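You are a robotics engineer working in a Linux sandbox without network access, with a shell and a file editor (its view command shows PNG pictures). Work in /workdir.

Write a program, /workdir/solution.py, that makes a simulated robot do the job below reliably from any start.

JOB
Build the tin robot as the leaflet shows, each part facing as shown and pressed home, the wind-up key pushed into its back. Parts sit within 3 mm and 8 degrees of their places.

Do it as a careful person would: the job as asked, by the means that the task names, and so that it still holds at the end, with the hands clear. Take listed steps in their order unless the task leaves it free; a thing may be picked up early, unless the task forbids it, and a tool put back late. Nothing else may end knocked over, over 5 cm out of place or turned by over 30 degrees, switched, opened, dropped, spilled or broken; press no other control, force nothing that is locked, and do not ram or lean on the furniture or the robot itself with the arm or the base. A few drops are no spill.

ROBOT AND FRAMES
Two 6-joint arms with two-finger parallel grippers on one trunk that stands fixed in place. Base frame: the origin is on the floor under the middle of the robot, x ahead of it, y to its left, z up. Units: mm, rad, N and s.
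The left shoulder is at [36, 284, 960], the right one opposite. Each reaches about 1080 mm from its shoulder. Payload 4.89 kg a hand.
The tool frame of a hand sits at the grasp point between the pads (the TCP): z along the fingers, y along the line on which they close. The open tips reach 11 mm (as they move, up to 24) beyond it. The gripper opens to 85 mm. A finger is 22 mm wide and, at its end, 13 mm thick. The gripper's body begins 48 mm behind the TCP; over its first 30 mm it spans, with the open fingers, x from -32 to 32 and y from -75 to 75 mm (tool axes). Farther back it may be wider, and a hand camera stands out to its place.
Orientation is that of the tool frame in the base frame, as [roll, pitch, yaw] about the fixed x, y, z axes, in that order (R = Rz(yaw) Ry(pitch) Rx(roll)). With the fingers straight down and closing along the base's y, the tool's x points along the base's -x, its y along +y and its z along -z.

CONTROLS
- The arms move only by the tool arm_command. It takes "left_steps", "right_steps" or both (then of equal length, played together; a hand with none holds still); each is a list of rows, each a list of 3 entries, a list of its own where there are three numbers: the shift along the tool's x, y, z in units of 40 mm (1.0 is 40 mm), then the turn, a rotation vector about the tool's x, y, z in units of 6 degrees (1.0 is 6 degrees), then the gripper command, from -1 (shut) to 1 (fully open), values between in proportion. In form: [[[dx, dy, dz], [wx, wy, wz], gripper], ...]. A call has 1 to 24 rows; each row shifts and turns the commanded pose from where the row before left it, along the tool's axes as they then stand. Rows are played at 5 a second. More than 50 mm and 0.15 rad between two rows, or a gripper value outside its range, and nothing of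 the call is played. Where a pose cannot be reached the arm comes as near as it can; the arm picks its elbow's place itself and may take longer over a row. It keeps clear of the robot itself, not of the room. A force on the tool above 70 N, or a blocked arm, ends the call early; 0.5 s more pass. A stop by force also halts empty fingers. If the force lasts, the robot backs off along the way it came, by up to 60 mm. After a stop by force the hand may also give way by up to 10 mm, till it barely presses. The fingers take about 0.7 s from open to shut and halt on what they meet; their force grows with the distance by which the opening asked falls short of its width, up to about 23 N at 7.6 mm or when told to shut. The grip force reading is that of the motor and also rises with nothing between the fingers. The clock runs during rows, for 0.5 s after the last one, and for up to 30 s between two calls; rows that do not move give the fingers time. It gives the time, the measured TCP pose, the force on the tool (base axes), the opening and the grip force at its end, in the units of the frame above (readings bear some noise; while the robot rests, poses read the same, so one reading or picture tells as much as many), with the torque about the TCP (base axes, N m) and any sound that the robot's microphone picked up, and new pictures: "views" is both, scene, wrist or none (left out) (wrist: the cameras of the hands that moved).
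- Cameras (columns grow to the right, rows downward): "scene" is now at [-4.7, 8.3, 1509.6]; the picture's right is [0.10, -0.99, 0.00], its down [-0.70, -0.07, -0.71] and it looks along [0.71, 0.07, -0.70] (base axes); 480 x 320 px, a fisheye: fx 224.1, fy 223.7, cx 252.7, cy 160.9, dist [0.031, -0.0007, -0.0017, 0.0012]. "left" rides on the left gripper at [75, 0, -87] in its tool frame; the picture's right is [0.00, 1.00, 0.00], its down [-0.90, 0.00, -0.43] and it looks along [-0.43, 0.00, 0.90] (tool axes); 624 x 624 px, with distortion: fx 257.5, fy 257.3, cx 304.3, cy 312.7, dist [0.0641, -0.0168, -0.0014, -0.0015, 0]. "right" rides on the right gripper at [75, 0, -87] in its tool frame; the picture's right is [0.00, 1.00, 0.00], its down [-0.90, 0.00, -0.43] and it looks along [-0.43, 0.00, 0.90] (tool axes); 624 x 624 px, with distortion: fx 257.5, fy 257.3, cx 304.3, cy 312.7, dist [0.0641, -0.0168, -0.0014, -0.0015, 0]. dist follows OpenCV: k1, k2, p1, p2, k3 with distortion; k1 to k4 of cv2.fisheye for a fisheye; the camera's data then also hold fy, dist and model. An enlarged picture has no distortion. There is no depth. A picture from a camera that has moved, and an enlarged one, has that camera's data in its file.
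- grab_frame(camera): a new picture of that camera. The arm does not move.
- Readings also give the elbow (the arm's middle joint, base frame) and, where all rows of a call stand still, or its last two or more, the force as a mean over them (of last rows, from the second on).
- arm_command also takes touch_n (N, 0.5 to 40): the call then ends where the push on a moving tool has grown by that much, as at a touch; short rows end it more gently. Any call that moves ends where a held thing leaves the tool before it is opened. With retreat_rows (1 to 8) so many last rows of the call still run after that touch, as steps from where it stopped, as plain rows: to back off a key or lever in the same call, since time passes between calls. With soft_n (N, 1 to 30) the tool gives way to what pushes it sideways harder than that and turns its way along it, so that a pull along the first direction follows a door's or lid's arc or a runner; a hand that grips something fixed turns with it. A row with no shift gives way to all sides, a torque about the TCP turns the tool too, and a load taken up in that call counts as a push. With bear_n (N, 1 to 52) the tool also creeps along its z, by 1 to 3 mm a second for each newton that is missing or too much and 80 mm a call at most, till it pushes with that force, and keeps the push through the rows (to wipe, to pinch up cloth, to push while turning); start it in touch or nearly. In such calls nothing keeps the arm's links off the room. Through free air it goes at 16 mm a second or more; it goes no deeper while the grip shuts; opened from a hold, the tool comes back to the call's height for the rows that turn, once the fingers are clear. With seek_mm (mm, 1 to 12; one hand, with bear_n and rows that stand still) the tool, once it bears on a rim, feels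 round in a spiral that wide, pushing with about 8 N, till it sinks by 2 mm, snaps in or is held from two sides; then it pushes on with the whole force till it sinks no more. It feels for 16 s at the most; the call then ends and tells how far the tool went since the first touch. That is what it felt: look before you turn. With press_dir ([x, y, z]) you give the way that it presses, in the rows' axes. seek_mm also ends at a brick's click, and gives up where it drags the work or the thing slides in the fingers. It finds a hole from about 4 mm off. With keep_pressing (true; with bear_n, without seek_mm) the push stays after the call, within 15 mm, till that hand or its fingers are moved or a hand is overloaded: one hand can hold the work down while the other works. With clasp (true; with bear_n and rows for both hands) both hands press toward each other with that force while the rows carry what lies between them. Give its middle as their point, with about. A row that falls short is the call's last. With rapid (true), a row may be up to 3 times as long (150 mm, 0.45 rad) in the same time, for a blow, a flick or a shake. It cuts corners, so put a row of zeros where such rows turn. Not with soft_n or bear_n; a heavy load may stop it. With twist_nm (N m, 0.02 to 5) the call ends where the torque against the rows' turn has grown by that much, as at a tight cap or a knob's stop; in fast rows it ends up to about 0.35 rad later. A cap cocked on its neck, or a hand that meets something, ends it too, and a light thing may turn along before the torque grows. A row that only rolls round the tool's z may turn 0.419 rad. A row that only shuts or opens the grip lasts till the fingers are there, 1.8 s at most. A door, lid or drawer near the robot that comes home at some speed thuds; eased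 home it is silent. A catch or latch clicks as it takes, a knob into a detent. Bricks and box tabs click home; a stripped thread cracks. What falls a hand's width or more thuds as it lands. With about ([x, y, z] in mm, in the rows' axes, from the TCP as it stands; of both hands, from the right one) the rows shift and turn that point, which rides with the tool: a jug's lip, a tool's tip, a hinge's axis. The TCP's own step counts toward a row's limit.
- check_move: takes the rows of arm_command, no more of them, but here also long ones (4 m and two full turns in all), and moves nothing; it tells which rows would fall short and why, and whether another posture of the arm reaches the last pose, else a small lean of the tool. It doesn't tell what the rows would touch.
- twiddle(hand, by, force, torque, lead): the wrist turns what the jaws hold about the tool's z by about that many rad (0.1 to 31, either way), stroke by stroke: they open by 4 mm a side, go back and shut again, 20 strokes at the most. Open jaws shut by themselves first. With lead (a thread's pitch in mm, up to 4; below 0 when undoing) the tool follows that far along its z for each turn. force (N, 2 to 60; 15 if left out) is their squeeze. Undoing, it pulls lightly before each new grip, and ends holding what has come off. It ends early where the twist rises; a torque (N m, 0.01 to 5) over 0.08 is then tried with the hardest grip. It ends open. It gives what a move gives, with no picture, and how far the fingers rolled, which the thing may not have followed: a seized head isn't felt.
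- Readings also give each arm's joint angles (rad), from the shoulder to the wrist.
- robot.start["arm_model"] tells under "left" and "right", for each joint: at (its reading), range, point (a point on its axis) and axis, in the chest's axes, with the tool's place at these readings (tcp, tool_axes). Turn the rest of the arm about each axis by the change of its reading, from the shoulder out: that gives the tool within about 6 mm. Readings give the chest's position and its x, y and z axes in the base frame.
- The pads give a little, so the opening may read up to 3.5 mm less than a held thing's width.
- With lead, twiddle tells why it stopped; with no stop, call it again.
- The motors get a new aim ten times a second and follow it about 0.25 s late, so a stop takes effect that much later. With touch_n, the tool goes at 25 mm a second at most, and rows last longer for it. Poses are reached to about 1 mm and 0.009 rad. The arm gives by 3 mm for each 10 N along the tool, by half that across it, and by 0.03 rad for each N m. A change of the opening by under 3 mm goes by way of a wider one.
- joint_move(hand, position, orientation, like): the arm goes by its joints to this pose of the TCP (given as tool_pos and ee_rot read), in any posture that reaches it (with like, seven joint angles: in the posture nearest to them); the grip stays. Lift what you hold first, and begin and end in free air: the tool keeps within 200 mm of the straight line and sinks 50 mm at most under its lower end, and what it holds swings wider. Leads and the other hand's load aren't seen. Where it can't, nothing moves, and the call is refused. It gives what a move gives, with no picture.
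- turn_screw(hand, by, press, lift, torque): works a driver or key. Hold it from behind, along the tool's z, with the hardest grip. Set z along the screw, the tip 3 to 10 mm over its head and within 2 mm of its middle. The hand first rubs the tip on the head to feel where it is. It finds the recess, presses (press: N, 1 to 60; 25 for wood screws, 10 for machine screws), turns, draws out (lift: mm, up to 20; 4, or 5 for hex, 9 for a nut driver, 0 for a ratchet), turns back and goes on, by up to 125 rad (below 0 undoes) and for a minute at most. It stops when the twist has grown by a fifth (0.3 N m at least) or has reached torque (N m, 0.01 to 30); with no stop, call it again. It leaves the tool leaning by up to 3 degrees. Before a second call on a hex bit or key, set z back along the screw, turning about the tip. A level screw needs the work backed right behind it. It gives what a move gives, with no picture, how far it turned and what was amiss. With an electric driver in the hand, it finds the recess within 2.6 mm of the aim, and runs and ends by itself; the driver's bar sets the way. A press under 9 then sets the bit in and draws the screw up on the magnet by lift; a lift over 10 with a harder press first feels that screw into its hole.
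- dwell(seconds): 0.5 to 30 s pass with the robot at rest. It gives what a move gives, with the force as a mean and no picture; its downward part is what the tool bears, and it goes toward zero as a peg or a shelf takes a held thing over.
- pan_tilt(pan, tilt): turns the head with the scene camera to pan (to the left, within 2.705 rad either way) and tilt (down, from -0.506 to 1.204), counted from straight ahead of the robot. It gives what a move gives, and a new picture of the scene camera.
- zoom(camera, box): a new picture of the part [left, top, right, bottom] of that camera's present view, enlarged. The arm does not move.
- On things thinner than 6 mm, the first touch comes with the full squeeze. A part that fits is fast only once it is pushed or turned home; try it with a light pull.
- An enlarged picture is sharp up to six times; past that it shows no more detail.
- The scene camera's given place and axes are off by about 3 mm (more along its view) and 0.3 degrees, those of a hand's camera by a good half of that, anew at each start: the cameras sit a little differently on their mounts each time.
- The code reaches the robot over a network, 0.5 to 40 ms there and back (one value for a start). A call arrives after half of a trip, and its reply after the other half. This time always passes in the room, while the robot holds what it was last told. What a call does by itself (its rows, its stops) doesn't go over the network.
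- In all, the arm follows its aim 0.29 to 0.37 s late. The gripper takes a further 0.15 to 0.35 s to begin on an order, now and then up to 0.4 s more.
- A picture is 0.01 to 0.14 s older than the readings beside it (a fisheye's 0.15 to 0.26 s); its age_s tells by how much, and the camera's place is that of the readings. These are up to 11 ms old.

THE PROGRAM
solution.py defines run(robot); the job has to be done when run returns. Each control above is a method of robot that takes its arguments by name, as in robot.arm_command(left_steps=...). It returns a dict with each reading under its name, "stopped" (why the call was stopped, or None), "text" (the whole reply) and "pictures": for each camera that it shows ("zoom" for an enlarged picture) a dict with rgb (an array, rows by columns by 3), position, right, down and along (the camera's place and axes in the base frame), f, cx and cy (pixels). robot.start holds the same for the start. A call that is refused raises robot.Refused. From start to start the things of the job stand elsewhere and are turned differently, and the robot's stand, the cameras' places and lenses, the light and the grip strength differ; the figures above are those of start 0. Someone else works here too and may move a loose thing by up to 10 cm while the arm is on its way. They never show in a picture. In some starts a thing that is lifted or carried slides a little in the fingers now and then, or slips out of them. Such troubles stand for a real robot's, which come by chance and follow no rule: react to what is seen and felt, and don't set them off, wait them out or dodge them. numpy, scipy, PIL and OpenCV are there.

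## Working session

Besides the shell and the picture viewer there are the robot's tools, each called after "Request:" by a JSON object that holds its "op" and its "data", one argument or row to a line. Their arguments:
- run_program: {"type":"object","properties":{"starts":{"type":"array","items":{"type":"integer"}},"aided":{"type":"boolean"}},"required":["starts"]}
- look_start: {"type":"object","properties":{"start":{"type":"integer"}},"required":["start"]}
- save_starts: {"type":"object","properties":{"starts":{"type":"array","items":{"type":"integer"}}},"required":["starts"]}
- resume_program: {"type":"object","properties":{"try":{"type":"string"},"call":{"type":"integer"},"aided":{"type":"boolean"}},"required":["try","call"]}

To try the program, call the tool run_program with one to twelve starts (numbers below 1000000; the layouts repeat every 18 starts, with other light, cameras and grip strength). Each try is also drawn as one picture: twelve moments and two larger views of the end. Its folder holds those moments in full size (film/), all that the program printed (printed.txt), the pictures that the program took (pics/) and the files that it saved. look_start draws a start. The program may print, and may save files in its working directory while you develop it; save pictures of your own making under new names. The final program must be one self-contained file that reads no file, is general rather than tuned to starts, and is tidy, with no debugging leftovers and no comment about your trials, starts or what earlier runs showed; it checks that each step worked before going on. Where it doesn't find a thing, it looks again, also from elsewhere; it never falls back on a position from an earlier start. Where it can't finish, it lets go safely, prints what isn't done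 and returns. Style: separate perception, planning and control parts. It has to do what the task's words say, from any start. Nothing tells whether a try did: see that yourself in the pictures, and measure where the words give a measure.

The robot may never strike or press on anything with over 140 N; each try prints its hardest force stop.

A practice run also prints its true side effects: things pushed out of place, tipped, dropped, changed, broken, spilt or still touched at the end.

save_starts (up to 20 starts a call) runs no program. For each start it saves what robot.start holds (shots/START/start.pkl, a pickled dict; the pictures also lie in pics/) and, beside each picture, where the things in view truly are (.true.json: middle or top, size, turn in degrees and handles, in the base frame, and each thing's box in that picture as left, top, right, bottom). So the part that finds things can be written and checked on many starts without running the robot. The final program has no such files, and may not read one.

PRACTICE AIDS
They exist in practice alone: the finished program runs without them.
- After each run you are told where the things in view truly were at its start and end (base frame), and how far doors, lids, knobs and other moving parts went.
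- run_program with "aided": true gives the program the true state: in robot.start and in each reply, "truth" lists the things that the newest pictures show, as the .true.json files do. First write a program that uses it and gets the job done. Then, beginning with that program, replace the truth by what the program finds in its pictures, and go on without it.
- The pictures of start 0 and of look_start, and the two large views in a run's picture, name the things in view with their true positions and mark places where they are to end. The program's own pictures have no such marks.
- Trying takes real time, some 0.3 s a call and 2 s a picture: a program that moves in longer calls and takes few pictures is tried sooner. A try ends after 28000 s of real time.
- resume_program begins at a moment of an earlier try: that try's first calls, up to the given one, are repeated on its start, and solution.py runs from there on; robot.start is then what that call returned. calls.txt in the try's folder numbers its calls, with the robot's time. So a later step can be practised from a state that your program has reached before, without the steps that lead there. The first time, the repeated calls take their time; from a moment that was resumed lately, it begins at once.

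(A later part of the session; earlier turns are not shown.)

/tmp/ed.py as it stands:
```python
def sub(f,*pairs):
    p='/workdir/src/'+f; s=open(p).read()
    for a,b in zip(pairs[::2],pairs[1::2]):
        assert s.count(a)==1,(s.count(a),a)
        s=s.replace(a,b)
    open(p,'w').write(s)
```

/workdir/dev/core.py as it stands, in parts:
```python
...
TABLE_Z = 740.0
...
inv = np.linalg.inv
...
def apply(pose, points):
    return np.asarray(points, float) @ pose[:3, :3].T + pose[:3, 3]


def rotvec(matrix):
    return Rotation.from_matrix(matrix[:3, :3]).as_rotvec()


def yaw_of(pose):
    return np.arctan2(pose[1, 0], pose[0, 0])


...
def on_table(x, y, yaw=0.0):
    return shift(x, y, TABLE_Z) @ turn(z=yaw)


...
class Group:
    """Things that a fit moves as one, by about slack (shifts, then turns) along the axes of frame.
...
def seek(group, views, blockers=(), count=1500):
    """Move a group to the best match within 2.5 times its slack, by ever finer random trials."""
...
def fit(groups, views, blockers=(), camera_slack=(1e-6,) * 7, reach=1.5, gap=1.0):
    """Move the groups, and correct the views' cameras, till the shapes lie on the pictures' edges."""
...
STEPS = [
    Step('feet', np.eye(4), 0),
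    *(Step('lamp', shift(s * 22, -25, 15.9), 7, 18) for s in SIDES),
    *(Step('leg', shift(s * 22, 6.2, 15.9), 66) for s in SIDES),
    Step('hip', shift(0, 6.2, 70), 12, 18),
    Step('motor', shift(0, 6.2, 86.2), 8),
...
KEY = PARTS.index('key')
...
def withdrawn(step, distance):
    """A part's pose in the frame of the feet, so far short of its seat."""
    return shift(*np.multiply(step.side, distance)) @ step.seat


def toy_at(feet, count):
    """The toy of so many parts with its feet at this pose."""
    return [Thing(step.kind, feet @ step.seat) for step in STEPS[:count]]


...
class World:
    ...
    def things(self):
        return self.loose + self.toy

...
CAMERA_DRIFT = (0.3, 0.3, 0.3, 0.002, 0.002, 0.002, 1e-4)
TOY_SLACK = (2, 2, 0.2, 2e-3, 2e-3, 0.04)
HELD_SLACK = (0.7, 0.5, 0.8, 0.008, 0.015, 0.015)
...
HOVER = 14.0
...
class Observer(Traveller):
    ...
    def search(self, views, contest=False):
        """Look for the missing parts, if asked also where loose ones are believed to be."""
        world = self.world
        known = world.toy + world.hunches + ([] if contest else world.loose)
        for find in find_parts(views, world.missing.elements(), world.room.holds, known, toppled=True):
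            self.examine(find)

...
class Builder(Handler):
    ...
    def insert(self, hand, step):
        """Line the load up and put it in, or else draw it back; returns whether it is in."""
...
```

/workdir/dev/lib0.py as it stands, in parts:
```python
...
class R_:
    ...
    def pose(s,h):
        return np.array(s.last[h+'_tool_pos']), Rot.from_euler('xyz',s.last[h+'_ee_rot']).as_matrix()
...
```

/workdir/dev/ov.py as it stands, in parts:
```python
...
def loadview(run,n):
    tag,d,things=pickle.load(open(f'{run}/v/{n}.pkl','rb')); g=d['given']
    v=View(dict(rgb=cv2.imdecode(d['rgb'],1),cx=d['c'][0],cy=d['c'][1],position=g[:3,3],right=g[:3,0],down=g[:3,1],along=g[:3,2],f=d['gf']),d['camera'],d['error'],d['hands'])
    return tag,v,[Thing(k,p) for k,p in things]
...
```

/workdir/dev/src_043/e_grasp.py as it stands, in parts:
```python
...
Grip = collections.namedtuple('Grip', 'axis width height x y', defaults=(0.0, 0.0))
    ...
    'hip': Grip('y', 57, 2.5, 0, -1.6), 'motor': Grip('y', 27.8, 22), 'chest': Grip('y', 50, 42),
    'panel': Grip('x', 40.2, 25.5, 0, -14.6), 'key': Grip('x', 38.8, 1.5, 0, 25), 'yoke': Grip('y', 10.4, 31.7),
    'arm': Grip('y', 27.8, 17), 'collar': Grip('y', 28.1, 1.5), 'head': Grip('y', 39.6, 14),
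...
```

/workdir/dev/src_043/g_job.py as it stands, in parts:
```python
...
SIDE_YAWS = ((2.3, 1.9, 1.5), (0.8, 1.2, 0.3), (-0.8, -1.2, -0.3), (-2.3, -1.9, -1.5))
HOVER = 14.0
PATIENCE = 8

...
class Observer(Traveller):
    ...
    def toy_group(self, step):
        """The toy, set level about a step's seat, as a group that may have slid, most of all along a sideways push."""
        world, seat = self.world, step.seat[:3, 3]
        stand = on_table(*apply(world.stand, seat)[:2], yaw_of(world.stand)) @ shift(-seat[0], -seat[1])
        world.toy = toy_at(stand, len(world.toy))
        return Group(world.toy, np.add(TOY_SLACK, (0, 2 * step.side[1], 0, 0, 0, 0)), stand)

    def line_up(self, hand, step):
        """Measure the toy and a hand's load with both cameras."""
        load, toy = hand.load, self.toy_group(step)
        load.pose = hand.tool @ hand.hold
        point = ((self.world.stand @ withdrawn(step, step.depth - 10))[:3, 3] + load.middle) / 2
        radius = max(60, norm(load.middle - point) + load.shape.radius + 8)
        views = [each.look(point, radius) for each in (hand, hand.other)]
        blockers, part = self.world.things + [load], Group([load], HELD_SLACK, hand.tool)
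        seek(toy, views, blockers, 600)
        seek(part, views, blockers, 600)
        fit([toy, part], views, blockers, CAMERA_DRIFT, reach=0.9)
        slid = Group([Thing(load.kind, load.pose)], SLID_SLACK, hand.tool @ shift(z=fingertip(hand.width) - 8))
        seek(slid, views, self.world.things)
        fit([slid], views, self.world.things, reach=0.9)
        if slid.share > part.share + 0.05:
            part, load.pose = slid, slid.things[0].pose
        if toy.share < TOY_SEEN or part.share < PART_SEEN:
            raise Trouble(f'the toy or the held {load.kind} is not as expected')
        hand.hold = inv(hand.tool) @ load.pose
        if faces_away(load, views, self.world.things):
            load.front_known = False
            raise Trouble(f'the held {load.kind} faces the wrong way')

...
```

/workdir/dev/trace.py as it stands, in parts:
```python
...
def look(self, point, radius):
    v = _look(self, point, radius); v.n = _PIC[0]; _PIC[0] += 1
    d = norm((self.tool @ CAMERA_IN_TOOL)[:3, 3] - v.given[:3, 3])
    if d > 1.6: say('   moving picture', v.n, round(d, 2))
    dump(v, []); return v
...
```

View /tmp/ov.png

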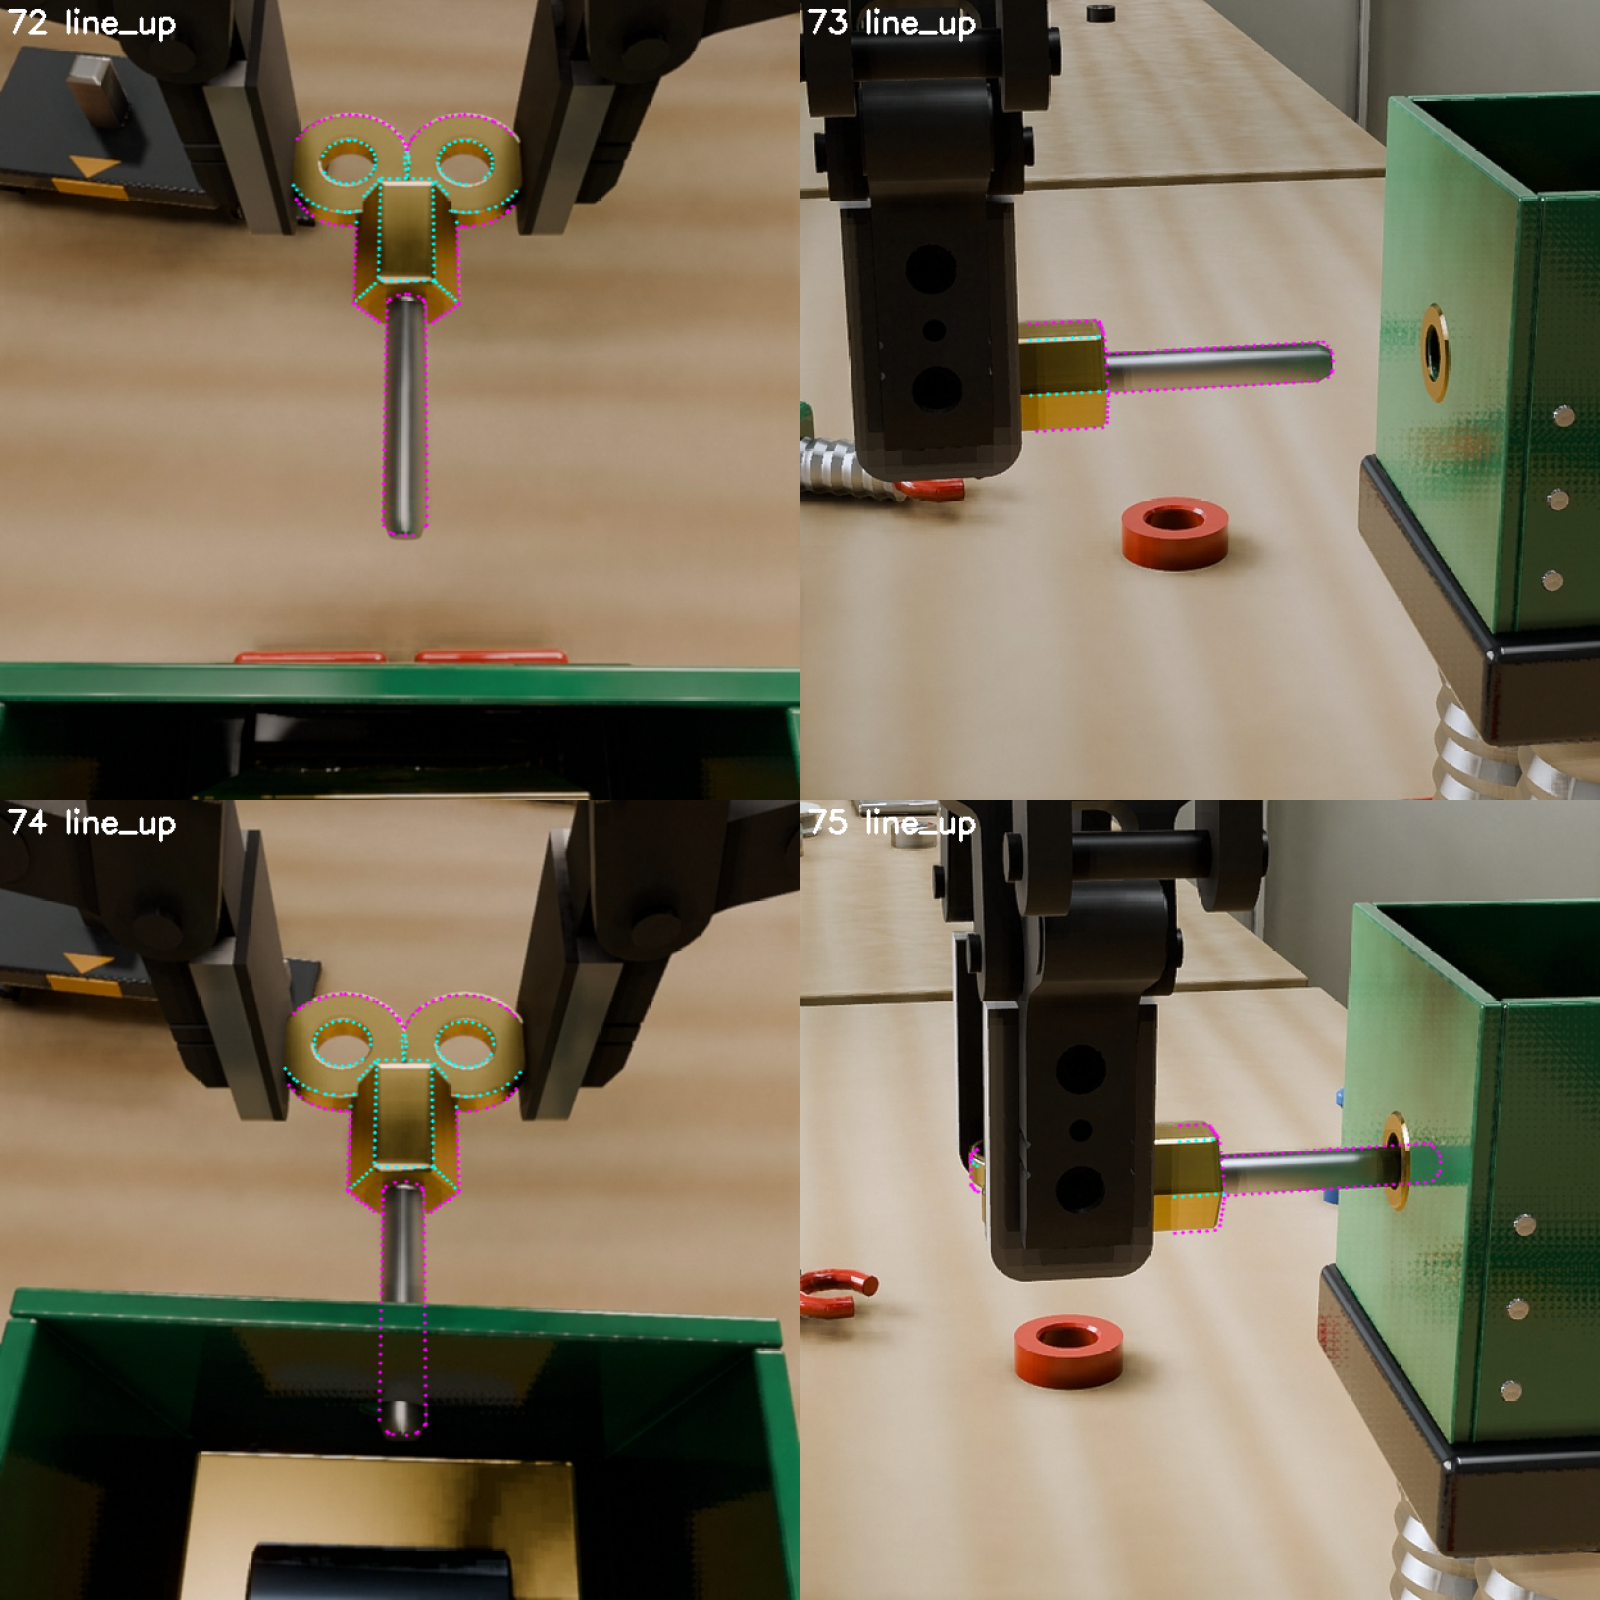

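```bash
cd /workdir && cat > dev/t_keyview.py <<'EOF'
import sys; sys.path.insert(0,'/workdir/dev')
from ov import *
np.set_printoptions(precision=2, suppress=True)
run=sys.argv[1]
for a,b in eval(sys.argv[2]):
    _,va,Ta=loadview(run,a); _,vb,Tb=loadview(run,b)
    _,vo,To=loadview(run,int(sys.argv[3]))
    key=Ta[0]
    # toy pose: from key pose if aimed; refine by both views
    seatpose=key.pose@inv(withdrawn(STEPS[KEY],STEPS[KEY].depth+HOVER))
    stand=on_table(*seatpose[:2,3],yaw_of(seatpose))
    def go(views,stand):
        g=Group(toy_at(stand,KEY),np.add(TOY_SLACK,(0,2,0,0,0,0)),stand)
        seek(g,views,[key],600); fit([g],views,[key],reach=0.9)
        return g
    g=go([va,vb],stand); s=g.things[0].pose; s=on_table(*s[:2,3],yaw_of(s))
    for name,views in (('both',[va,vb]),('own',[va]),('side',[vb])):
        g=go(views,s); tip=apply(inv(g.things[0].pose@STEPS[KEY].seat)@key.pose,(0,-34,7))
        print(a,b,name,f'{g.share:.2f}/{g.length:.0f}','tip in seat frame',tip-(0,0,7),'yaw',np.degrees(rotvec(inv(s)@g.things[0].pose)))
EOF
python3 dev/t_keyview.py runs/044_start22 "[(72,73),(76,77),(80,81),(96,97),(114,115)]" 70
```

```text
72 73 both 0.48/1139 tip in seat frame [-1.69 16.37  0.13] yaw [-0.    0.04 -0.  ]
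72 73 own 0.53/577 tip in seat frame [ 1.31 16.39  0.39] yaw [-0.05  0.1  -0.04]
72 73 side 0.53/566 tip in seat frame [-1.12 16.37  0.07] yaw [ 0.13 -0.02  0.32]
76 77 both 0.40/939 tip in seat frame [-0.28 14.92 -0.51] yaw [ 0.14  0.02 -0.02]
76 77 own 0.29/393 tip in seat frame [ 1.23 14.9  -0.26] yaw [ 0.05  0.03 -0.53]
76 77 side 0.53/550 tip in seat frame [-0.42 14.99 -0.43] yaw [0.13 0.07 0.18]
80 81 both 0.43/925 tip in seat frame [-0.93 14.81  0.28] yaw [ 0.08  0.1  -0.03]
80 81 own 0.33/388 tip in seat frame [ 1.36 14.79  0.46] yaw [ 0.02 -0.13 -0.38]
80 81 side 0.54/539 tip in seat frame [-0.43 14.81  0.32] yaw [0.07 0.04 0.22]
96 97 both 0.49/1165 tip in seat frame [-1.89 15.39 -0.17] yaw [-0.03  0.03  0.03]
96 97 own 0.54/674 tip in seat frame [ 1.09 15.4  -0.03] yaw [-0.02 -0.09 -0.03]
96 97 side 0.50/495 tip in seat frame [-1.84 15.37 -0.13] yaw [0.04 0.03 0.27]
114 115 both 0.40/1315 tip in seat frame [ 0.04 15.75  0.17] yaw [ 0.08 -0.11 -0.01]
114 115 own 0.34/564 tip in seat frame [-0.27 15.74  0.59] yaw [-0.01 -0.04 -0.14]
114 115 side 0.47/727 tip in seat frame [ 0.24 15.83  0.09] yaw [ 0.16 -0.16  0.16]
```

```bash
cd /workdir && nproc && cat > dev/t_keyview2.py <<'EOF'
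import sys; sys.path.insert(0,'/workdir/dev')
from ov import *
import glob, re, multiprocessing as mp
np.set_printoptions(precision=1, suppress=True, sign=' ')
cases=[]
for f in sorted(glob.glob('runs/0[2-4]*/trace.txt')):
    run=f[:-10]; first=True
    for l in open(f):
        m=re.search(r'fit line_up \[(\d+), (\d+)\] toy.*\| key \S+/(\d+)',l)
        if m and first and os.path.exists(f'{run}/v/{m[1]}.pkl') if (os:=__import__('os')) else 0:
            cases.append((run,int(m[1]),int(m[2]))); first=False
        if 'insert' in l: first=True
def one(c):
    run,a,b=c
    out=f'{run[5:]:12s}{a:4d} '
    for name,zs,use in (('now',0,'ab'),('z.8',0.8,'ab'),('own',0,'a')):
        _,va,Ta=loadview(run,a); _,vb,Tb=loadview(run,b)
        key=Ta[0]; tool=[t for n,t,w in va.hands if n==va.camera][0]
        seatpose=key.pose@inv(withdrawn(STEPS[KEY],STEPS[KEY].depth+HOVER))
        stand=on_table(*seatpose[:2,3],yaw_of(seatpose))
        views=[va,vb] if use=='ab' else [va]
        toy=Group(toy_at(stand,KEY),np.add(TOY_SLACK,(0,2,zs,0,0,0)),stand); part=Group([key],HELD_SLACK,tool)
        bl=toy.things+[key]
        seek(toy,views,bl,600); seek(part,views,bl,600); fit([toy,part],views,bl,CAMERA_DRIFT,reach=0.9)
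        tip=apply(inv(toy.things[0].pose@STEPS[KEY].seat)@key.pose,(0,-34,7))-(0,0,7)
        out+=f'| {name} {toy.share:.2f} x{tip[0]:5.1f} z{tip[2]:5.1f} tz{toy.things[0].pose[2,3]-TABLE_Z:5.1f} '
    side=(inv(toy.things[0].pose)@va.pose)[1,3]
    return out+f' {va.camera[0]} camy {side:.0f}'
with mp.Pool(4) as p:
    for r in p.imap(one,cases): print(r,flush=True)
EOF
OMP_NUM_THREADS=1 OPENBLAS_NUM_THREADS=1 timeout 550 python3 dev/t_keyview2.py
```

```text
2
024_start2    12 | now 0.22 x -2.6 z -0.9 tz -0.0 | z.8 0.21 x -2.9 z -0.7 tz -0.1 | own 0.22 x -3.1 z -1.3 tz  0.1  l camy 33
025_start0    63 | now 0.48 x  1.3 z  1.6 tz  0.1 | z.8 0.48 x  1.5 z  1.6 tz  0.4 | own 0.39 x  1.5 z  1.9 tz  0.2  r camy 31
026_start0    66 | now 0.45 x  3.2 z -0.9 tz  0.2 | z.8 0.45 x  3.2 z -0.9 tz  0.4 | own 0.35 x  3.4 z -0.6 tz  0.2  r camy 34
027_start1    70 | now 0.42 x  1.5 z -0.7 tz  0.1 | z.8 0.42 x  1.5 z -0.7 tz  0.6 | own 0.34 x  2.1 z  1.0 tz -0.3  r camy 33
027_start2    63 | now 0.49 x -0.1 z -4.2 tz  0.2 | z.8 0.49 x  0.0 z -4.2 tz  0.3 | own 0.28 x  2.1 z -4.0 tz  0.1  l camy 31
027_start4    69 | now 0.43 x  0.2 z -0.5 tz  0.3 | z.8 0.43 x  0.3 z -0.5 tz  0.4 | own 0.47 x  0.2 z  0.2 tz -0.2  r camy 29
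028_start6   208 | now 0.47 x -1.0 z  1.0 tz  0.1 | z.8 0.48 x -1.1 z  1.0 tz  0.1 | own 0.45 x -1.9 z  1.1 tz  0.1  r camy 35
029_start8   226 | now 0.50 x  0.7 z -1.0 tz  0.4 | z.8 0.50 x  0.7 z -1.1 tz  0.8 | own 0.45 x  0.6 z  0.1 tz -0.2  l camy 30
032_start10   59 | now 0.39 x -1.5 z  0.4 tz  0.1 | z.8 0.39 x -1.5 z  0.4 tz -0.2 | own 0.34 x -1.5 z -0.2 tz  0.0  r camy 28
032_start11   90 | now 0.48 x  0.6 z -0.7 tz  0.3 | z.8 0.48 x  0.6 z -0.8 tz  0.6 | own 0.41 x  0.6 z -0.4 tz -0.0  r camy 30
032_start12   76 | now 0.50 x -1.9 z  0.0 tz  0.1 | z.8 0.50 x -1.5 z -0.2 tz  0.5 | own 0.52 x -1.8 z -0.1 tz  0.3  r camy 180
032_start13  105 | now 0.56 x  1.2 z  0.0 tz  0.3 | z.8 0.56 x  1.4 z  0.0 tz  0.4 | own 0.53 x  1.0 z -0.0 tz  0.2  l camy 185
033_start14   59 | now 0.49 x  2.0 z  0.1 tz  0.1 | z.8 0.49 x  2.0 z  0.1 tz  0.2 | own 0.23 x  1.3 z  0.4 tz  0.0  l camy 31
033_start15   83 | now 0.41 x -0.2 z -0.8 tz  0.6 | z.8 0.41 x -0.2 z -0.8 tz  0.5 | own 0.48 x  0.1 z -1.0 tz  0.0  r camy 29
033_start16   86 | now 0.46 x -0.3 z  0.2 tz  0.4 | z.8 0.46 x -0.3 z  0.1 tz  0.4 | own 0.45 x -0.1 z  0.7 tz -0.1  r camy 30
033_start17   80 | now 0.47 x  0.9 z  0.7 tz  0.3 | z.8 0.48 x  0.5 z  0.6 tz  0.4 | own 0.43 x  0.5 z  0.7 tz  0.0  l camy 32
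035_start10   59 | now 0.38 x  0.2 z -0.5 tz  0.1 | z.8 0.37 x  0.2 z -0.4 tz  0.1 | own 0.37 x -0.1 z -0.1 tz -0.1  r camy 26
036_start1    59 | now 0.42 x  1.1 z  0.0 tz  0.2 | z.8 0.42 x  1.2 z -0.1 tz  0.6 | own 0.42 x  1.6 z  0.5 tz -0.1  r camy 33
036_start15   65 | now 0.43 x -0.5 z  1.2 tz  0.4 | z.8 0.43 x -0.5 z  1.2 tz  0.4 | own 0.43 x -0.4 z  1.2 tz -0.1  r camy 31
037_start6    57 | now 0.46 x  1.9 z  0.2 tz -0.0 | z.8 0.46 x  1.9 z  0.2 tz -0.0 | own 0.38 x  1.7 z -0.2 tz  0.1  r camy 34
037_start8    71 | now 0.53 x -1.7 z -0.4 tz  0.1 | z.8 0.52 x -1.7 z -0.3 tz  0.3 | own 0.44 x -1.8 z -0.2 tz  0.0  l camy 32
039_start25   74 | now 0.50 x  0.8 z  0.4 tz  0.0 | z.8 0.50 x  0.8 z  0.3 tz  0.3 | own 0.46 x  1.0 z  0.5 tz  0.1  r camy 33
039_start26   58 | now 0.46 x  0.6 z -0.6 tz -0.1 | z.8 0.46 x  0.3 z -0.7 tz  0.4 | own 0.44 x -0.2 z -0.2 tz  0.1  l camy 30
041_start16   74 | now 0.51 x -0.0 z -0.4 tz  0.2 | z.8 0.51 x  0.0 z -0.4 tz  0.3 | own 0.49 x  0.2 z -0.3 tz -0.2  r camy 31
041_start26   58 | now 0.46 x  1.9 z -0.5 tz  0.3 | z.8 0.46 x  1.9 z -0.5 tz  0.6 | own 0.46 x  1.7 z  0.1 tz  0.1  l camy 30
042_start18   69 | now 0.46 x  0.1 z -1.1 tz  0.2 | z.8 0.46 x -0.0 z -1.1 tz  0.4 | own 0.44 x  0.2 z -0.6 tz  0.1  r camy 30
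042_start21   74 | now 0.39 x  0.8 z  0.3 tz  0.1 | z.8 0.39 x  0.9 z  0.3 tz  0.4 | own 0.34 x  1.1 z  0.8 tz -0.1  r camy 33
042_start27   71 | now 0.43 x -1.3 z -1.1 tz  0.1 | z.8 0.44 x -1.4 z -1.1 tz  0.1 | own 0.29 x -1.4 z -0.6 tz -0.1  l camy 27
042_start33   75 | now 0.48 x  0.7 z  0.9 tz  0.2 | z.8 0.48 x  0.8 z  0.8 tz  0.4 | own 0.43 x  0.8 z  1.3 tz  0.0  r camy 31
044_start22   72 | now 0.53 x -0.1 z -0.5 tz  0.2 | z.8 0.54 x  0.1 z -0.6 tz  0.7 | own 0.57 x  1.4 z -0.4 tz -0.0  r camy 29
044_start22   76 | now 0.41 x  0.1 z -0.7 tz  0.3 | z.8 0.40 x  1.1 z -1.0 tz  0.5 | own 0.30 x  1.4 z -0.1 tz -0.2  r camy 27
044_start22   80 | now 0.44 x  0.2 z -0.0 tz  0.2 | z.8 0.44 x  0.5 z -0.1 tz  0.6 | own 0.32 x  1.3 z  0.4 tz -0.1  r camy 26
044_start22   96 | now 0.51 x -3.5 z -0.1 tz -0.2 | z.8 0.50 x -3.0 z -0.2 tz -0.1 | own 0.53 x  1.0 z -0.4 tz  0.3  r camy 28
```

```bash
cd /workdir && cat > /tmp/e1.py <<'EOF'
import sys; sys.path.insert(0,'/workdir/dev')
from ed import sub
sub('e_grasp.py', "Grip('x', 40.2, 25.5, 0, -14.6)", "Grip('x', 40.2, 25.5, 0, -15.6)")
sub('g_job.py', """        views = [each.look(point, radius) for each in (hand, hand.other)]
        blockers, part""", """        views = [each.look(point, radius) for each in (hand, hand.other)]
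        if step.kind == 'key':
            # Only the chest's rim, seen from above, tells well where the hole lies sideways.
            views.append(hand.look(apply(self.world.stand @ step.seat, CHEST_RIM), 45))
        blockers, part""")
sub('g_job.py', """HOVER = 14.0
""", """CHEST_RIM = (0, -8, 39)
HOVER = 14.0
""")
sub('g_job.py', "np.add(TOY_SLACK, (0, 2 * step.side[1], 0, 0, 0, 0))", "np.add(TOY_SLACK, step.side[1] * np.array([0, 2, 0.5, 0, 0, 0]))")
EOF
python3 /tmp/e1.py && grep -n "TOY_SLACK" src/g_job.py && tail -25 dev/trace.py && ./build.sh dev STOP_AFTER=9
```

```text
8:TOY_SLACK = (2, 2, 0.2, 2e-3, 2e-3, 0.04)
252:        return Group(world.toy, np.add(TOY_SLACK, step.side[1] * np.array([0, 2, 0.5, 0, 0, 0])), stand)
def check_load(self):
    if self.body.state['time'] > TIME_CAP and not _STOPPED: _STOPPED.append(1); raise Stop
    if self.load and self.width < self.grasp.width - 5: say('  SLIP', self.load.kind, 'w', self.width, self.tool[:3, 3])
    _check(self)
_STOPPED = []
Hand.check_load = check_load
_run = run
def run(robot):
    global RESUME
    if robot.start.get('time', 1) < 0.5: RESUME = None
    if RESUME: robot.start['pictures'] = {h: None for h in HANDS}
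    init = Builder.__init__
    def init2(self, r):
        init(self, r)
        if RESUME:
            load(self, RESUME)
            if 'left_tool_pos' not in self.body.state: self.body.state = r.dwell(seconds=0.5)
        _B[0] = self
    Builder.__init__ = init2
    try: _run(Counting(robot))
    except Stop: pass
    except Exception: say(traceback.format_exc()); print(traceback.format_exc()[-600:])
    b = _B[0]; save(b, 'end')
    if b.world and b.world.toy: say('toy', P(b.world.toy[0].pose))
    print('parts', len(b.world.toy), 'time', b.body.state['time'], 'calls', _N[0], 'cpu', round(time.process_time()))
```

Request:
{"op": "run_program", "data": {
  "starts": [22,2]
}}

```text
start 22: the program ran to its end; ended at 609 s after 279 calls; force stops 0; side effects: none; picture: runs/045_start22/film.png
truly, at the start (base frame, mm): robot foot unit middle [807.0, 95.0, 781.0], turned -117.0 degrees; ribbed leg middle [646.0, 64.0, 767.0], turned 155.0 degrees; ribbed leg middle [727.0, -177.0, 767.0], turned 163.0 degrees; clockwork motor middle [921.0, -375.0, 762.0], turned 162.0 degrees; dial panel middle [806.0, -402.0, 761.0], turned 32.0 degrees; wind-up key middle [825.0, -27.0, 747.0], turned 98.0 degrees; neck collar middle [699.0, -46.0, 744.0], turned 30.0 degrees; toe lamp middle [664.0, -255.0, 747.0], turned 60.0 degrees; toe lamp middle [698.0, 65.0, 747.0], turned -120.0 degrees; hip block middle [653.0, 276.0, 752.0], turned 19.0 degrees; chest shell middle [815.0, 225.0, 771.0], turned -143.0 degrees; shoulder yoke middle [923.0, 42.0, 765.0], turned -99.0 degrees; claw arm middle [924.0, 194.0, 752.0], turned 93.0 degrees; claw arm middle [855.0, -293.0, 752.0], turned -113.0 degrees; robot head middle [618.0, -50.0, 761.0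], turned 176.0 degrees; head beacon middle [898.0, -238.0, 749.0], turned 95.0 degrees
truly, at the end (base frame, mm): robot foot unit middle [729.0, -45.0, 781.0], turned -90.0 degrees; ribbed leg middle [735.0, -23.0, 783.0], turned -130.0 degrees; ribbed leg middle [735.0, -67.0, 783.0], turned -129.0 degrees; dial panel middle [702.0, -45.0, 859.0], turned -91.0 degrees; wind-up key middle [761.0, -45.0, 855.0], turned -90.0 degrees; neck collar middle [771.0, -240.0, 744.0], turned -20.0 degrees; toe lamp middle [704.0, -23.0, 763.0], turned 68.0 degrees; toe lamp middle [704.0, -67.0, 763.0], turned -97.0 degrees; hip block middle [734.0, -45.0, 822.0], turned -90.0 degrees; chest shell middle [732.0, -45.0, 857.0], turned -91.0 degrees; shoulder yoke middle [923.0, 42.0, 765.0], turned -99.0 degrees; claw arm middle [924.0, 194.0, 752.0], turned 93.0 degrees; claw arm middle [855.0, -293.0, 752.0], turned -113.0 degrees; robot head middle [618.0, -50.0, 761.0], turned 176.0 degrees; head beacon middle [898.0, -238.0, 749.0], turned 95.0 degrees; aerial middle [656.0, 135.0, 758.0], turned -169.0 degrees
Trouble: the chest is not where it should be.
Not fitted: yoke, arm, arm, collar, head, beacon, aerial, aerial.
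Fitted, but in doubt: nothing.
Catches not heard to hold: 0.
parts 10 time 608.5 calls 279 cpu 119

start 2: the program ran to its end; ended at 676 s after 305 calls; force stops 0; side effects: none; picture: runs/045_start2/film.png
truly, at the start (base frame, mm): robot foot unit middle [896.0, -233.0, 781.0], turned -20.0 degrees; ribbed leg middle [751.0, -288.0, 767.0], turned 125.0 degrees; ribbed leg middle [766.0, -129.0, 767.0], turned -84.0 degrees; clockwork motor middle [699.0, -78.0, 762.0], turned -96.0 degrees; dial panel middle [1012.0, -387.0, 761.0], turned 152.0 degrees; wind-up key middle [846.0, -121.0, 747.0], turned -176.0 degrees; neck collar middle [878.0, 85.0, 744.0], turned 121.0 degrees; toe lamp middle [965.0, 119.0, 747.0], turned 170.0 degrees; toe lamp middle [820.0, -454.0, 747.0], turned -40.0 degrees; hip block middle [701.0, 81.0, 752.0], turned 120.0 degrees; chest shell middle [802.0, 211.0, 771.0], turned 102.0 degrees; shoulder yoke middle [980.0, -96.0, 765.0], turned -89.0 degrees; claw arm middle [965.0, 223.0, 752.0], turned 136.0 degrees; claw arm middle [732.0, -349.0, 752.0], turned 81.0 degrees; robot head middle [849.0, -12.0, 761.0], turned 169.0 degrees; head beacon middle [758.0, -184.0, 749.0], turned -63.0 degrees
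truly, at the end (base frame, mm): robot foot unit middle [730.0, 60.0, 781.0], turned -91.0 degrees; ribbed leg middle [736.0, 82.0, 783.0], turned -144.0 degrees; ribbed leg middle [736.0, 38.0, 783.0], turned 0.0 degrees; clockwork motor middle [736.0, 60.0, 848.0], turned -91.0 degrees; dial panel middle [703.0, 61.0, 859.0], turned -90.0 degrees; wind-up key middle [761.0, 60.0, 855.0], turned -90.0 degrees; neck collar middle [878.0, 85.0, 744.0], turned 121.0 degrees; toe lamp middle [705.0, 39.0, 763.0], turned 176.0 degrees; hip block middle [734.0, 60.0, 822.0], turned -90.0 degrees; chest shell middle [733.0, 60.0, 857.0], turned -90.0 degrees; shoulder yoke middle [980.0, -96.0, 765.0], turned -89.0 degrees; claw arm middle [965.0, 223.0, 752.0], turned 136.0 degrees; claw arm middle [734.0, -300.0, 752.0], turned 67.0 degrees; robot head middle [849.0, -12.0, 761.0], turned 169.0 degrees; head beacon middle [758.0, -184.0, 749.0], turned -63.0 degrees; aerial middle [706.0, -191.0, 746.0], turned 9.0 degrees
Trouble: the key slipped.
Not fitted: yoke, arm, arm, collar, head, beacon, aerial, aerial.
Fitted, but in doubt: nothing.
Catches not heard to hold: 0.
parts 10 time 675.7 calls 305 cpu 107
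```

```bash
cd /workdir && for s in 22 2; do echo "--- $s"; grep -n "line_up.*key\|insert\|took\|TROUBLE\|SLIP\|found\|put \|offs.*key" runs/045_start$s/trace.txt | cut -c1-330 | grep -v "took leg\|took lamp"; done
```

```text
--- 22
7:[105 c44] found hip 652.4,275.1,19; collar 698.6,-46.3,-144; arm 854.2,-292.9,-113; feet 806.2,94.9,-116; chest 814.0,224.0,-143; beacon 896.7,-238.3,135; key 822.6,-27.0,98; motor 920.7,-375.1,162; arm 923.0,194.2,93; aerial 655.0,134.7,169; aerial 661.8,-357.2,-156; head 617.0,-49.5,176; leg 645.4,63.4,148; lamp 697.1,64.3,1
10:[124 c49]   took collar 698.6,-45.9,6 right w 27.6 (28.1) tilt 0 [0.2 0.  0.7] r[0. 0. 0.]
11:[124 c49]   put collar 770.0,-240.0,-45 tilt 0
16:[147 c59]   took key 823.6,-26.9,98 right w 37.6 (38.8) tilt 0 [0.3 0.  0.6] r[0. 0. 0.]
17:[147 c59]   put key 710.0,150.0,-135 tilt 0
20:[163 c65] == state foundation call 65 cpu 38
23:[180 c71]   took feet 806.0,94.7,-117 left w 52.2 (52.0) tilt 0 [-0.4  0.   0.3] r[0. 0. 0.]
24:[180 c71]   put feet 730.0,-45.0,-90 tilt 0
34:[217 c90]   insert True [ 0.4 -0.2  1.5] r[-0.1  0.  -0. ]
47:[250 c108]   insert True [-0.1 -0.3  1.7] r[ 0.1  0.5 -0.1]
60:[289 c126]   insert True [0.  0.4 0.2] r[-0.2  0.  -0.1]
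70:[318 c141]   insert True [ 0.3 -0.2  0.1] r[-0.   0.2  0.1]
77:[336 c151]   took hip 652.5,274.9,19 left w 57.1 (57.0) tilt 0 [0.5 0.  0.7] r[0. 0. 0.]
80:[350 c159]   insert True [-0.3 -0.1  0.6] r[-0.1 -0.  -0.1]
88:[370 c169]   took motor 920.0,-374.8,162 right w 28.0 (27.8) tilt 0 [0.2 0.  0.6] r[0. 0. 0.]
92:[383 c175]   insert True [ 0.6 -0.  -0.1] r[-0.   0.1  0.1]
98:[394 c182] TROUBLE in take the chest is not where it should be
128:[472 c207] found chest 871.7,270.6,-150 
132:[487 c213]   took chest 871.7,270.8,-150 left w 50.0 (50.0) tilt 0 [-0.1  0.   1.2] r[0. 0. 0.]
136:[504 c222]   insert True [-0.1 -0.5  1.2] r[-0.1  0.2 -0.3]
144:[527 c234]   took panel 805.4,-401.7,32 right w 40.0 (40.2) tilt 0 [-0.3  0.  -0.2] r[0. 0. 0.]
149:[544 c243]   insert False [ 0.5 -0.  34.6] r[ 0.3 -0.2 -0.4]
152:[552 c249]   insert True [ 0.2  0.3 -0.2] r[-0.  -0.   0.1]
159:[574 c259]   took key 709.4,150.1,-135 right w 37.7 (38.8) tilt 0 [-0.6  0.   0.8] r[0. 0. 0.]
160:[585 c265]   fit line_up [76, 77, 78] toy 0.46/2155 [-0.7 -1.   0.5] r[-0.  -0.   0.4] | key 0.63/641 [ 1.6 -0.3 -0.1] r[-0.1 -2.7 -0.3]
161:[585 c265]   fit line_up [76, 77, 78] key 0.65/641 [ 0.1  0.  -0.2] r[-0.2 -0.3 -0.1]
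162:[591 c270]   fit line_up [79, 80, 81] toy 0.50/1483 [-0.2 -0.4  0.6] r[ 0.1  0.1 -0.2] | key 0.60/488 [ 0.1 -0.2 -0.1] r[-0.3  0.6 -0.1]
163:[591 c270]   fit line_up [79, 80, 81] key 0.60/487 [ 0.   0.  -0.1] r[-0.1 -0.3 -0.1]
164:[596 c274]   fit line_up [82, 83, 84] toy 0.46/1948 [-0.7  0.1  0.7] r[0.2 0.2 0. ] | key 0.55/226 [ 0.2  0.5 -0.3] r[ 0.1 -0.1  0. ]
165:[596 c274]   fit line_up [82, 83, 84] key 0.55/222 [-0.  -0.1  0. ] r[-0.2 -0.4 -0.3]
166:[596 c274]   insert True [-0.4 -0.3 -0.1] r[-0.1 -0.1 -0.1]
168:[600 c277]   fit offsets [85] key 0.18/206 [ 0.8 -1.2  0.3] r[-0.2 18.3  1.8]
169:[600 c277]   fit offsets [85] key 0.38/198 [-0.7 -1.8 -1.4] r[-2.2 25.2 -0.9]
170:[600 c277]   fit offsets [85] key 0.65/197 [-0.6 -1.3 -1.1] r[-2.8 16.   0.8]
171:[600 c277]   fit offsets [85] key 0.66/196 [-0.6 -1.3 -1. ] r[-3.   4.6  0.2]
172:[600 c277]   fit offsets [85] key 0.66/197 [-0.4 -1.3 -1.1] r[-3.  -6.9  0. ]
173:[600 c277]   fit offsets [85] key 0.66/197 [-0.1 -1.3 -1.2] r[ -2.9 -18.3  -0.1]
174:[600 c277]   fit offsets [85] key 0.27/205 [ 0.  -1.7 -0.3] r[-1.9 -7.6 -0.1]
175:[600 c277]   fit offsets [85] key 0.28/165 [ 0.1 -4.8 -1.5] r[ 0.5  3.3 -3.4]
176:[600 c277]   fit offsets [85] key 0.32/170 [ 0.6 -4.  -1. ] r[-1.6  2.1 -0.7]
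177:[600 c277]   offs [85] key [-0.4  0.2 -1.1] r[-3.  -6.9  0. ]
--- 2
7:[73 c33] found chest 803.3,210.5,102; lamp 820.4,-454.0,119; feet 895.9,-233.5,-20; hip 701.1,80.8,120; collar 879.2,84.3,-149; lamp 965.0,117.3,173; arm 731.6,-349.2,82; beacon 757.8,-184.4,172; motor 699.0,-77.9,84; head 848.9,-12.3,169; arm 965.2,221.4,136; yoke 978.7,-96.3,-89; key 844.5,-121.4,-174; aerial 768.6,-233.9,16
10:[88 c38]   took hip 701.3,80.1,120 left w 56.9 (57.0) tilt 0 [-0.3  0.  -0.2] r[0. 0. 0.]
11:[88 c38]   put hip 800.0,330.0,135 tilt 0
16:[112 c47]   took aerial 749.8,-24.9,-128 right w 12.2 (12.0) tilt 0 [0.  0.  0.5] r[0. 0. 0.]
17:[112 c47]   put aerial 710.0,-150.0,-135 tilt 0
20:[124 c52] == state foundation call 52 cpu 36
23:[133 c57]   took feet 896.9,-233.1,-20 right w 52.0 (52.0) tilt 0 [-0.   0.   0.7] r[0. 0. 0.]
24:[133 c57]   put feet 730.0,60.0,-90 tilt 0
35:[176 c76]   insert True [-0.3  0.8  1.4] r[ 0.4  0.1 -0.1]
45:[196 c86]   put lamp 890.0,150.0,-90 tilt 15
54:[231 c103]   insert True [-0.3  0.4  2. ] r[-0.  -0.1 -0.1]
67:[268 c120]   insert True [ 1.2 -0.5  0.8] r[-0.3 -0.4 -0.2]
78:[297 c134]   insert True [0.2 0.7 0.1] r[ 0.   0.1 -0.1]
85:[314 c144]   took hip 800.1,330.8,135 left w 56.6 (57.0) tilt 0 [-0.1  0.   1. ] r[0. 0. 0.]
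89:[327 c150]   insert True [-0.2  0.2  1.4] r[-0.1 -0.3  0.1]
97:[347 c160]   took motor 699.0,-77.7,-96 right w 28.1 (27.8) tilt 0 [0.3 0.  0.5] r[0. 0. 0.]
101:[356 c165]   insert True [-0.3 -0.1  0.5] r[0.1 0.1 0.1]
108:[376 c175]   took chest 802.3,209.7,102 left w 49.8 (50.0) tilt 0 [-0.3  0.   0.9] r[0. 0. 0.]
113:[397 c184]   insert True [0.1 0.2 0.7] r[ 0.1 -0.  -0.1]
120:[410 c191]   took panel 1011.5,-387.1,152 right w 13.9 (14.1) tilt 15 [-0.   0.  -0.9] r[ 0. -0.  0.]
121:[410 c191]   put panel 800.0,-420.0,180 tilt 15
126:[437 c203]   took panel 800.5,-419.9,-180 right w 40.1 (40.2) tilt 0 [0.4 0.  0.7] r[0. 0. 0.]
129:[455 c212]   insert True [-0.6  0.1  0.2] r[ 0.   0.2 -0.2]
136:[470 c220]   took key 845.8,-120.9,-176 right w 37.1 (38.8) tilt 0 [-0.2  0.   0.6] r[0. 0. 0.]
137:[470 c220]   put key 800.0,-120.0,90 tilt 0
139:[477 c222]   SLIP key w 0.0 [ 775.1 -119.8  816.2]
140:[477 c222] TROUBLE in put_down the key slipped
211:[578 c264] found key 706.5,-161.0,-113; arm 733.1,-300.2,67; aerial 705.1,-190.9,8 up[ 0.  1. -0.] 
215:[600 c270]   took key 706.1,-160.8,-113 right w 37.5 (38.8) tilt 45 [-0.5  0.  -0.4] r[0. 0. 0.]
216:[600 c270]   put key 800.0,-120.0,90 tilt 45
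221:[641 c285]   took key 801.0,-120.8,90 left w 37.1 (38.8) tilt 0 [ 0.3  0.  -0. ] r[0. 0. 0.]
222:[653 c291]   fit line_up [84, 85, 86] toy 0.43/1764 [0.7 0.  0.8] r[ 0.  -0.   0.2] | key 0.63/635 [-0.4  0.  -0.8] r[-0.4 -0.1  0.1]
223:[653 c291]   fit line_up [84, 85, 86] key 0.63/635 [-0.  0.  0.] r[-0.1  0.  -0. ]
224:[658 c296]   fit line_up [87, 88, 89] toy 0.54/1343 [-0.1 -0.   1.1] r[ 0.  -0.  -0.1] | key 0.58/502 [ 0.1  0.  -0. ] r[-0.2 -0.   0.1]
225:[658 c296]   fit line_up [87, 88, 89] key 0.58/502 [-0.  0.  0.] r[-0.1  0.  -0.1]
226:[663 c300]   fit line_up [90, 91, 92] toy 0.49/1609 [ 0.2 -0.6  1.1] r[-0.  -0.1 -0.1] | key 0.58/218 [0.4 0.2 0.2] r[ 0.4 -0.5  0.1]
227:[663 c300]   fit line_up [90, 91, 92] key 0.58/216 [ 0. -0.  0.] r[-0.  -0.3  0. ]
228:[663 c300]   insert True [ 0.4 -0.1  0. ] r[ 0.6 -0.5  0.1]
230:[666 c303]   fit offsets [93] key 0.29/182 [-0.1 -2.2 -1.2] r[-2.4  9.5  2.7]
231:[666 c303]   fit offsets [93] key 0.33/155 [-0.8 -2.6 -1.9] r[-1.9 15.4  1.1]
232:[666 c303]   fit offsets [93] key 0.36/166 [-0.7 -1.9 -2. ] r[-2.9  3.1  1.2]
233:[666 c303]   fit offsets [93] key 0.67/196 [ 0.2 -1.4 -1.1] r[-2.9  7.2  0.5]
234:[666 c303]   fit offsets [93] key 0.67/196 [ 0.4 -1.4 -1. ] r[-2.9 -4.3  0.2]
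235:[666 c303]   fit offsets [93] key 0.67/196 [ 0.2 -1.5 -1.2] r[ -2.9 -15.7  -0.1]
236:[666 c303]   fit offsets [93] key 0.68/196 [ 1.  -1.3 -0.6] r[ -3.  -27.2  -0.3]
237:[666 c303]   fit offsets [93] key 0.27/205 [ 1.2 -1.7 -0.8] r[ -1.2 -10.7  -0.3]
238:[666 c303]   fit offsets [93] key 0.27/226 [ 1.1 -1.6 -0. ] r[-1.1  9.6 -3. ]
239:[666 c303]   offs [93] key [ 0.7  0.2 -0.9] r[-3.  -4.3  0.3]
```

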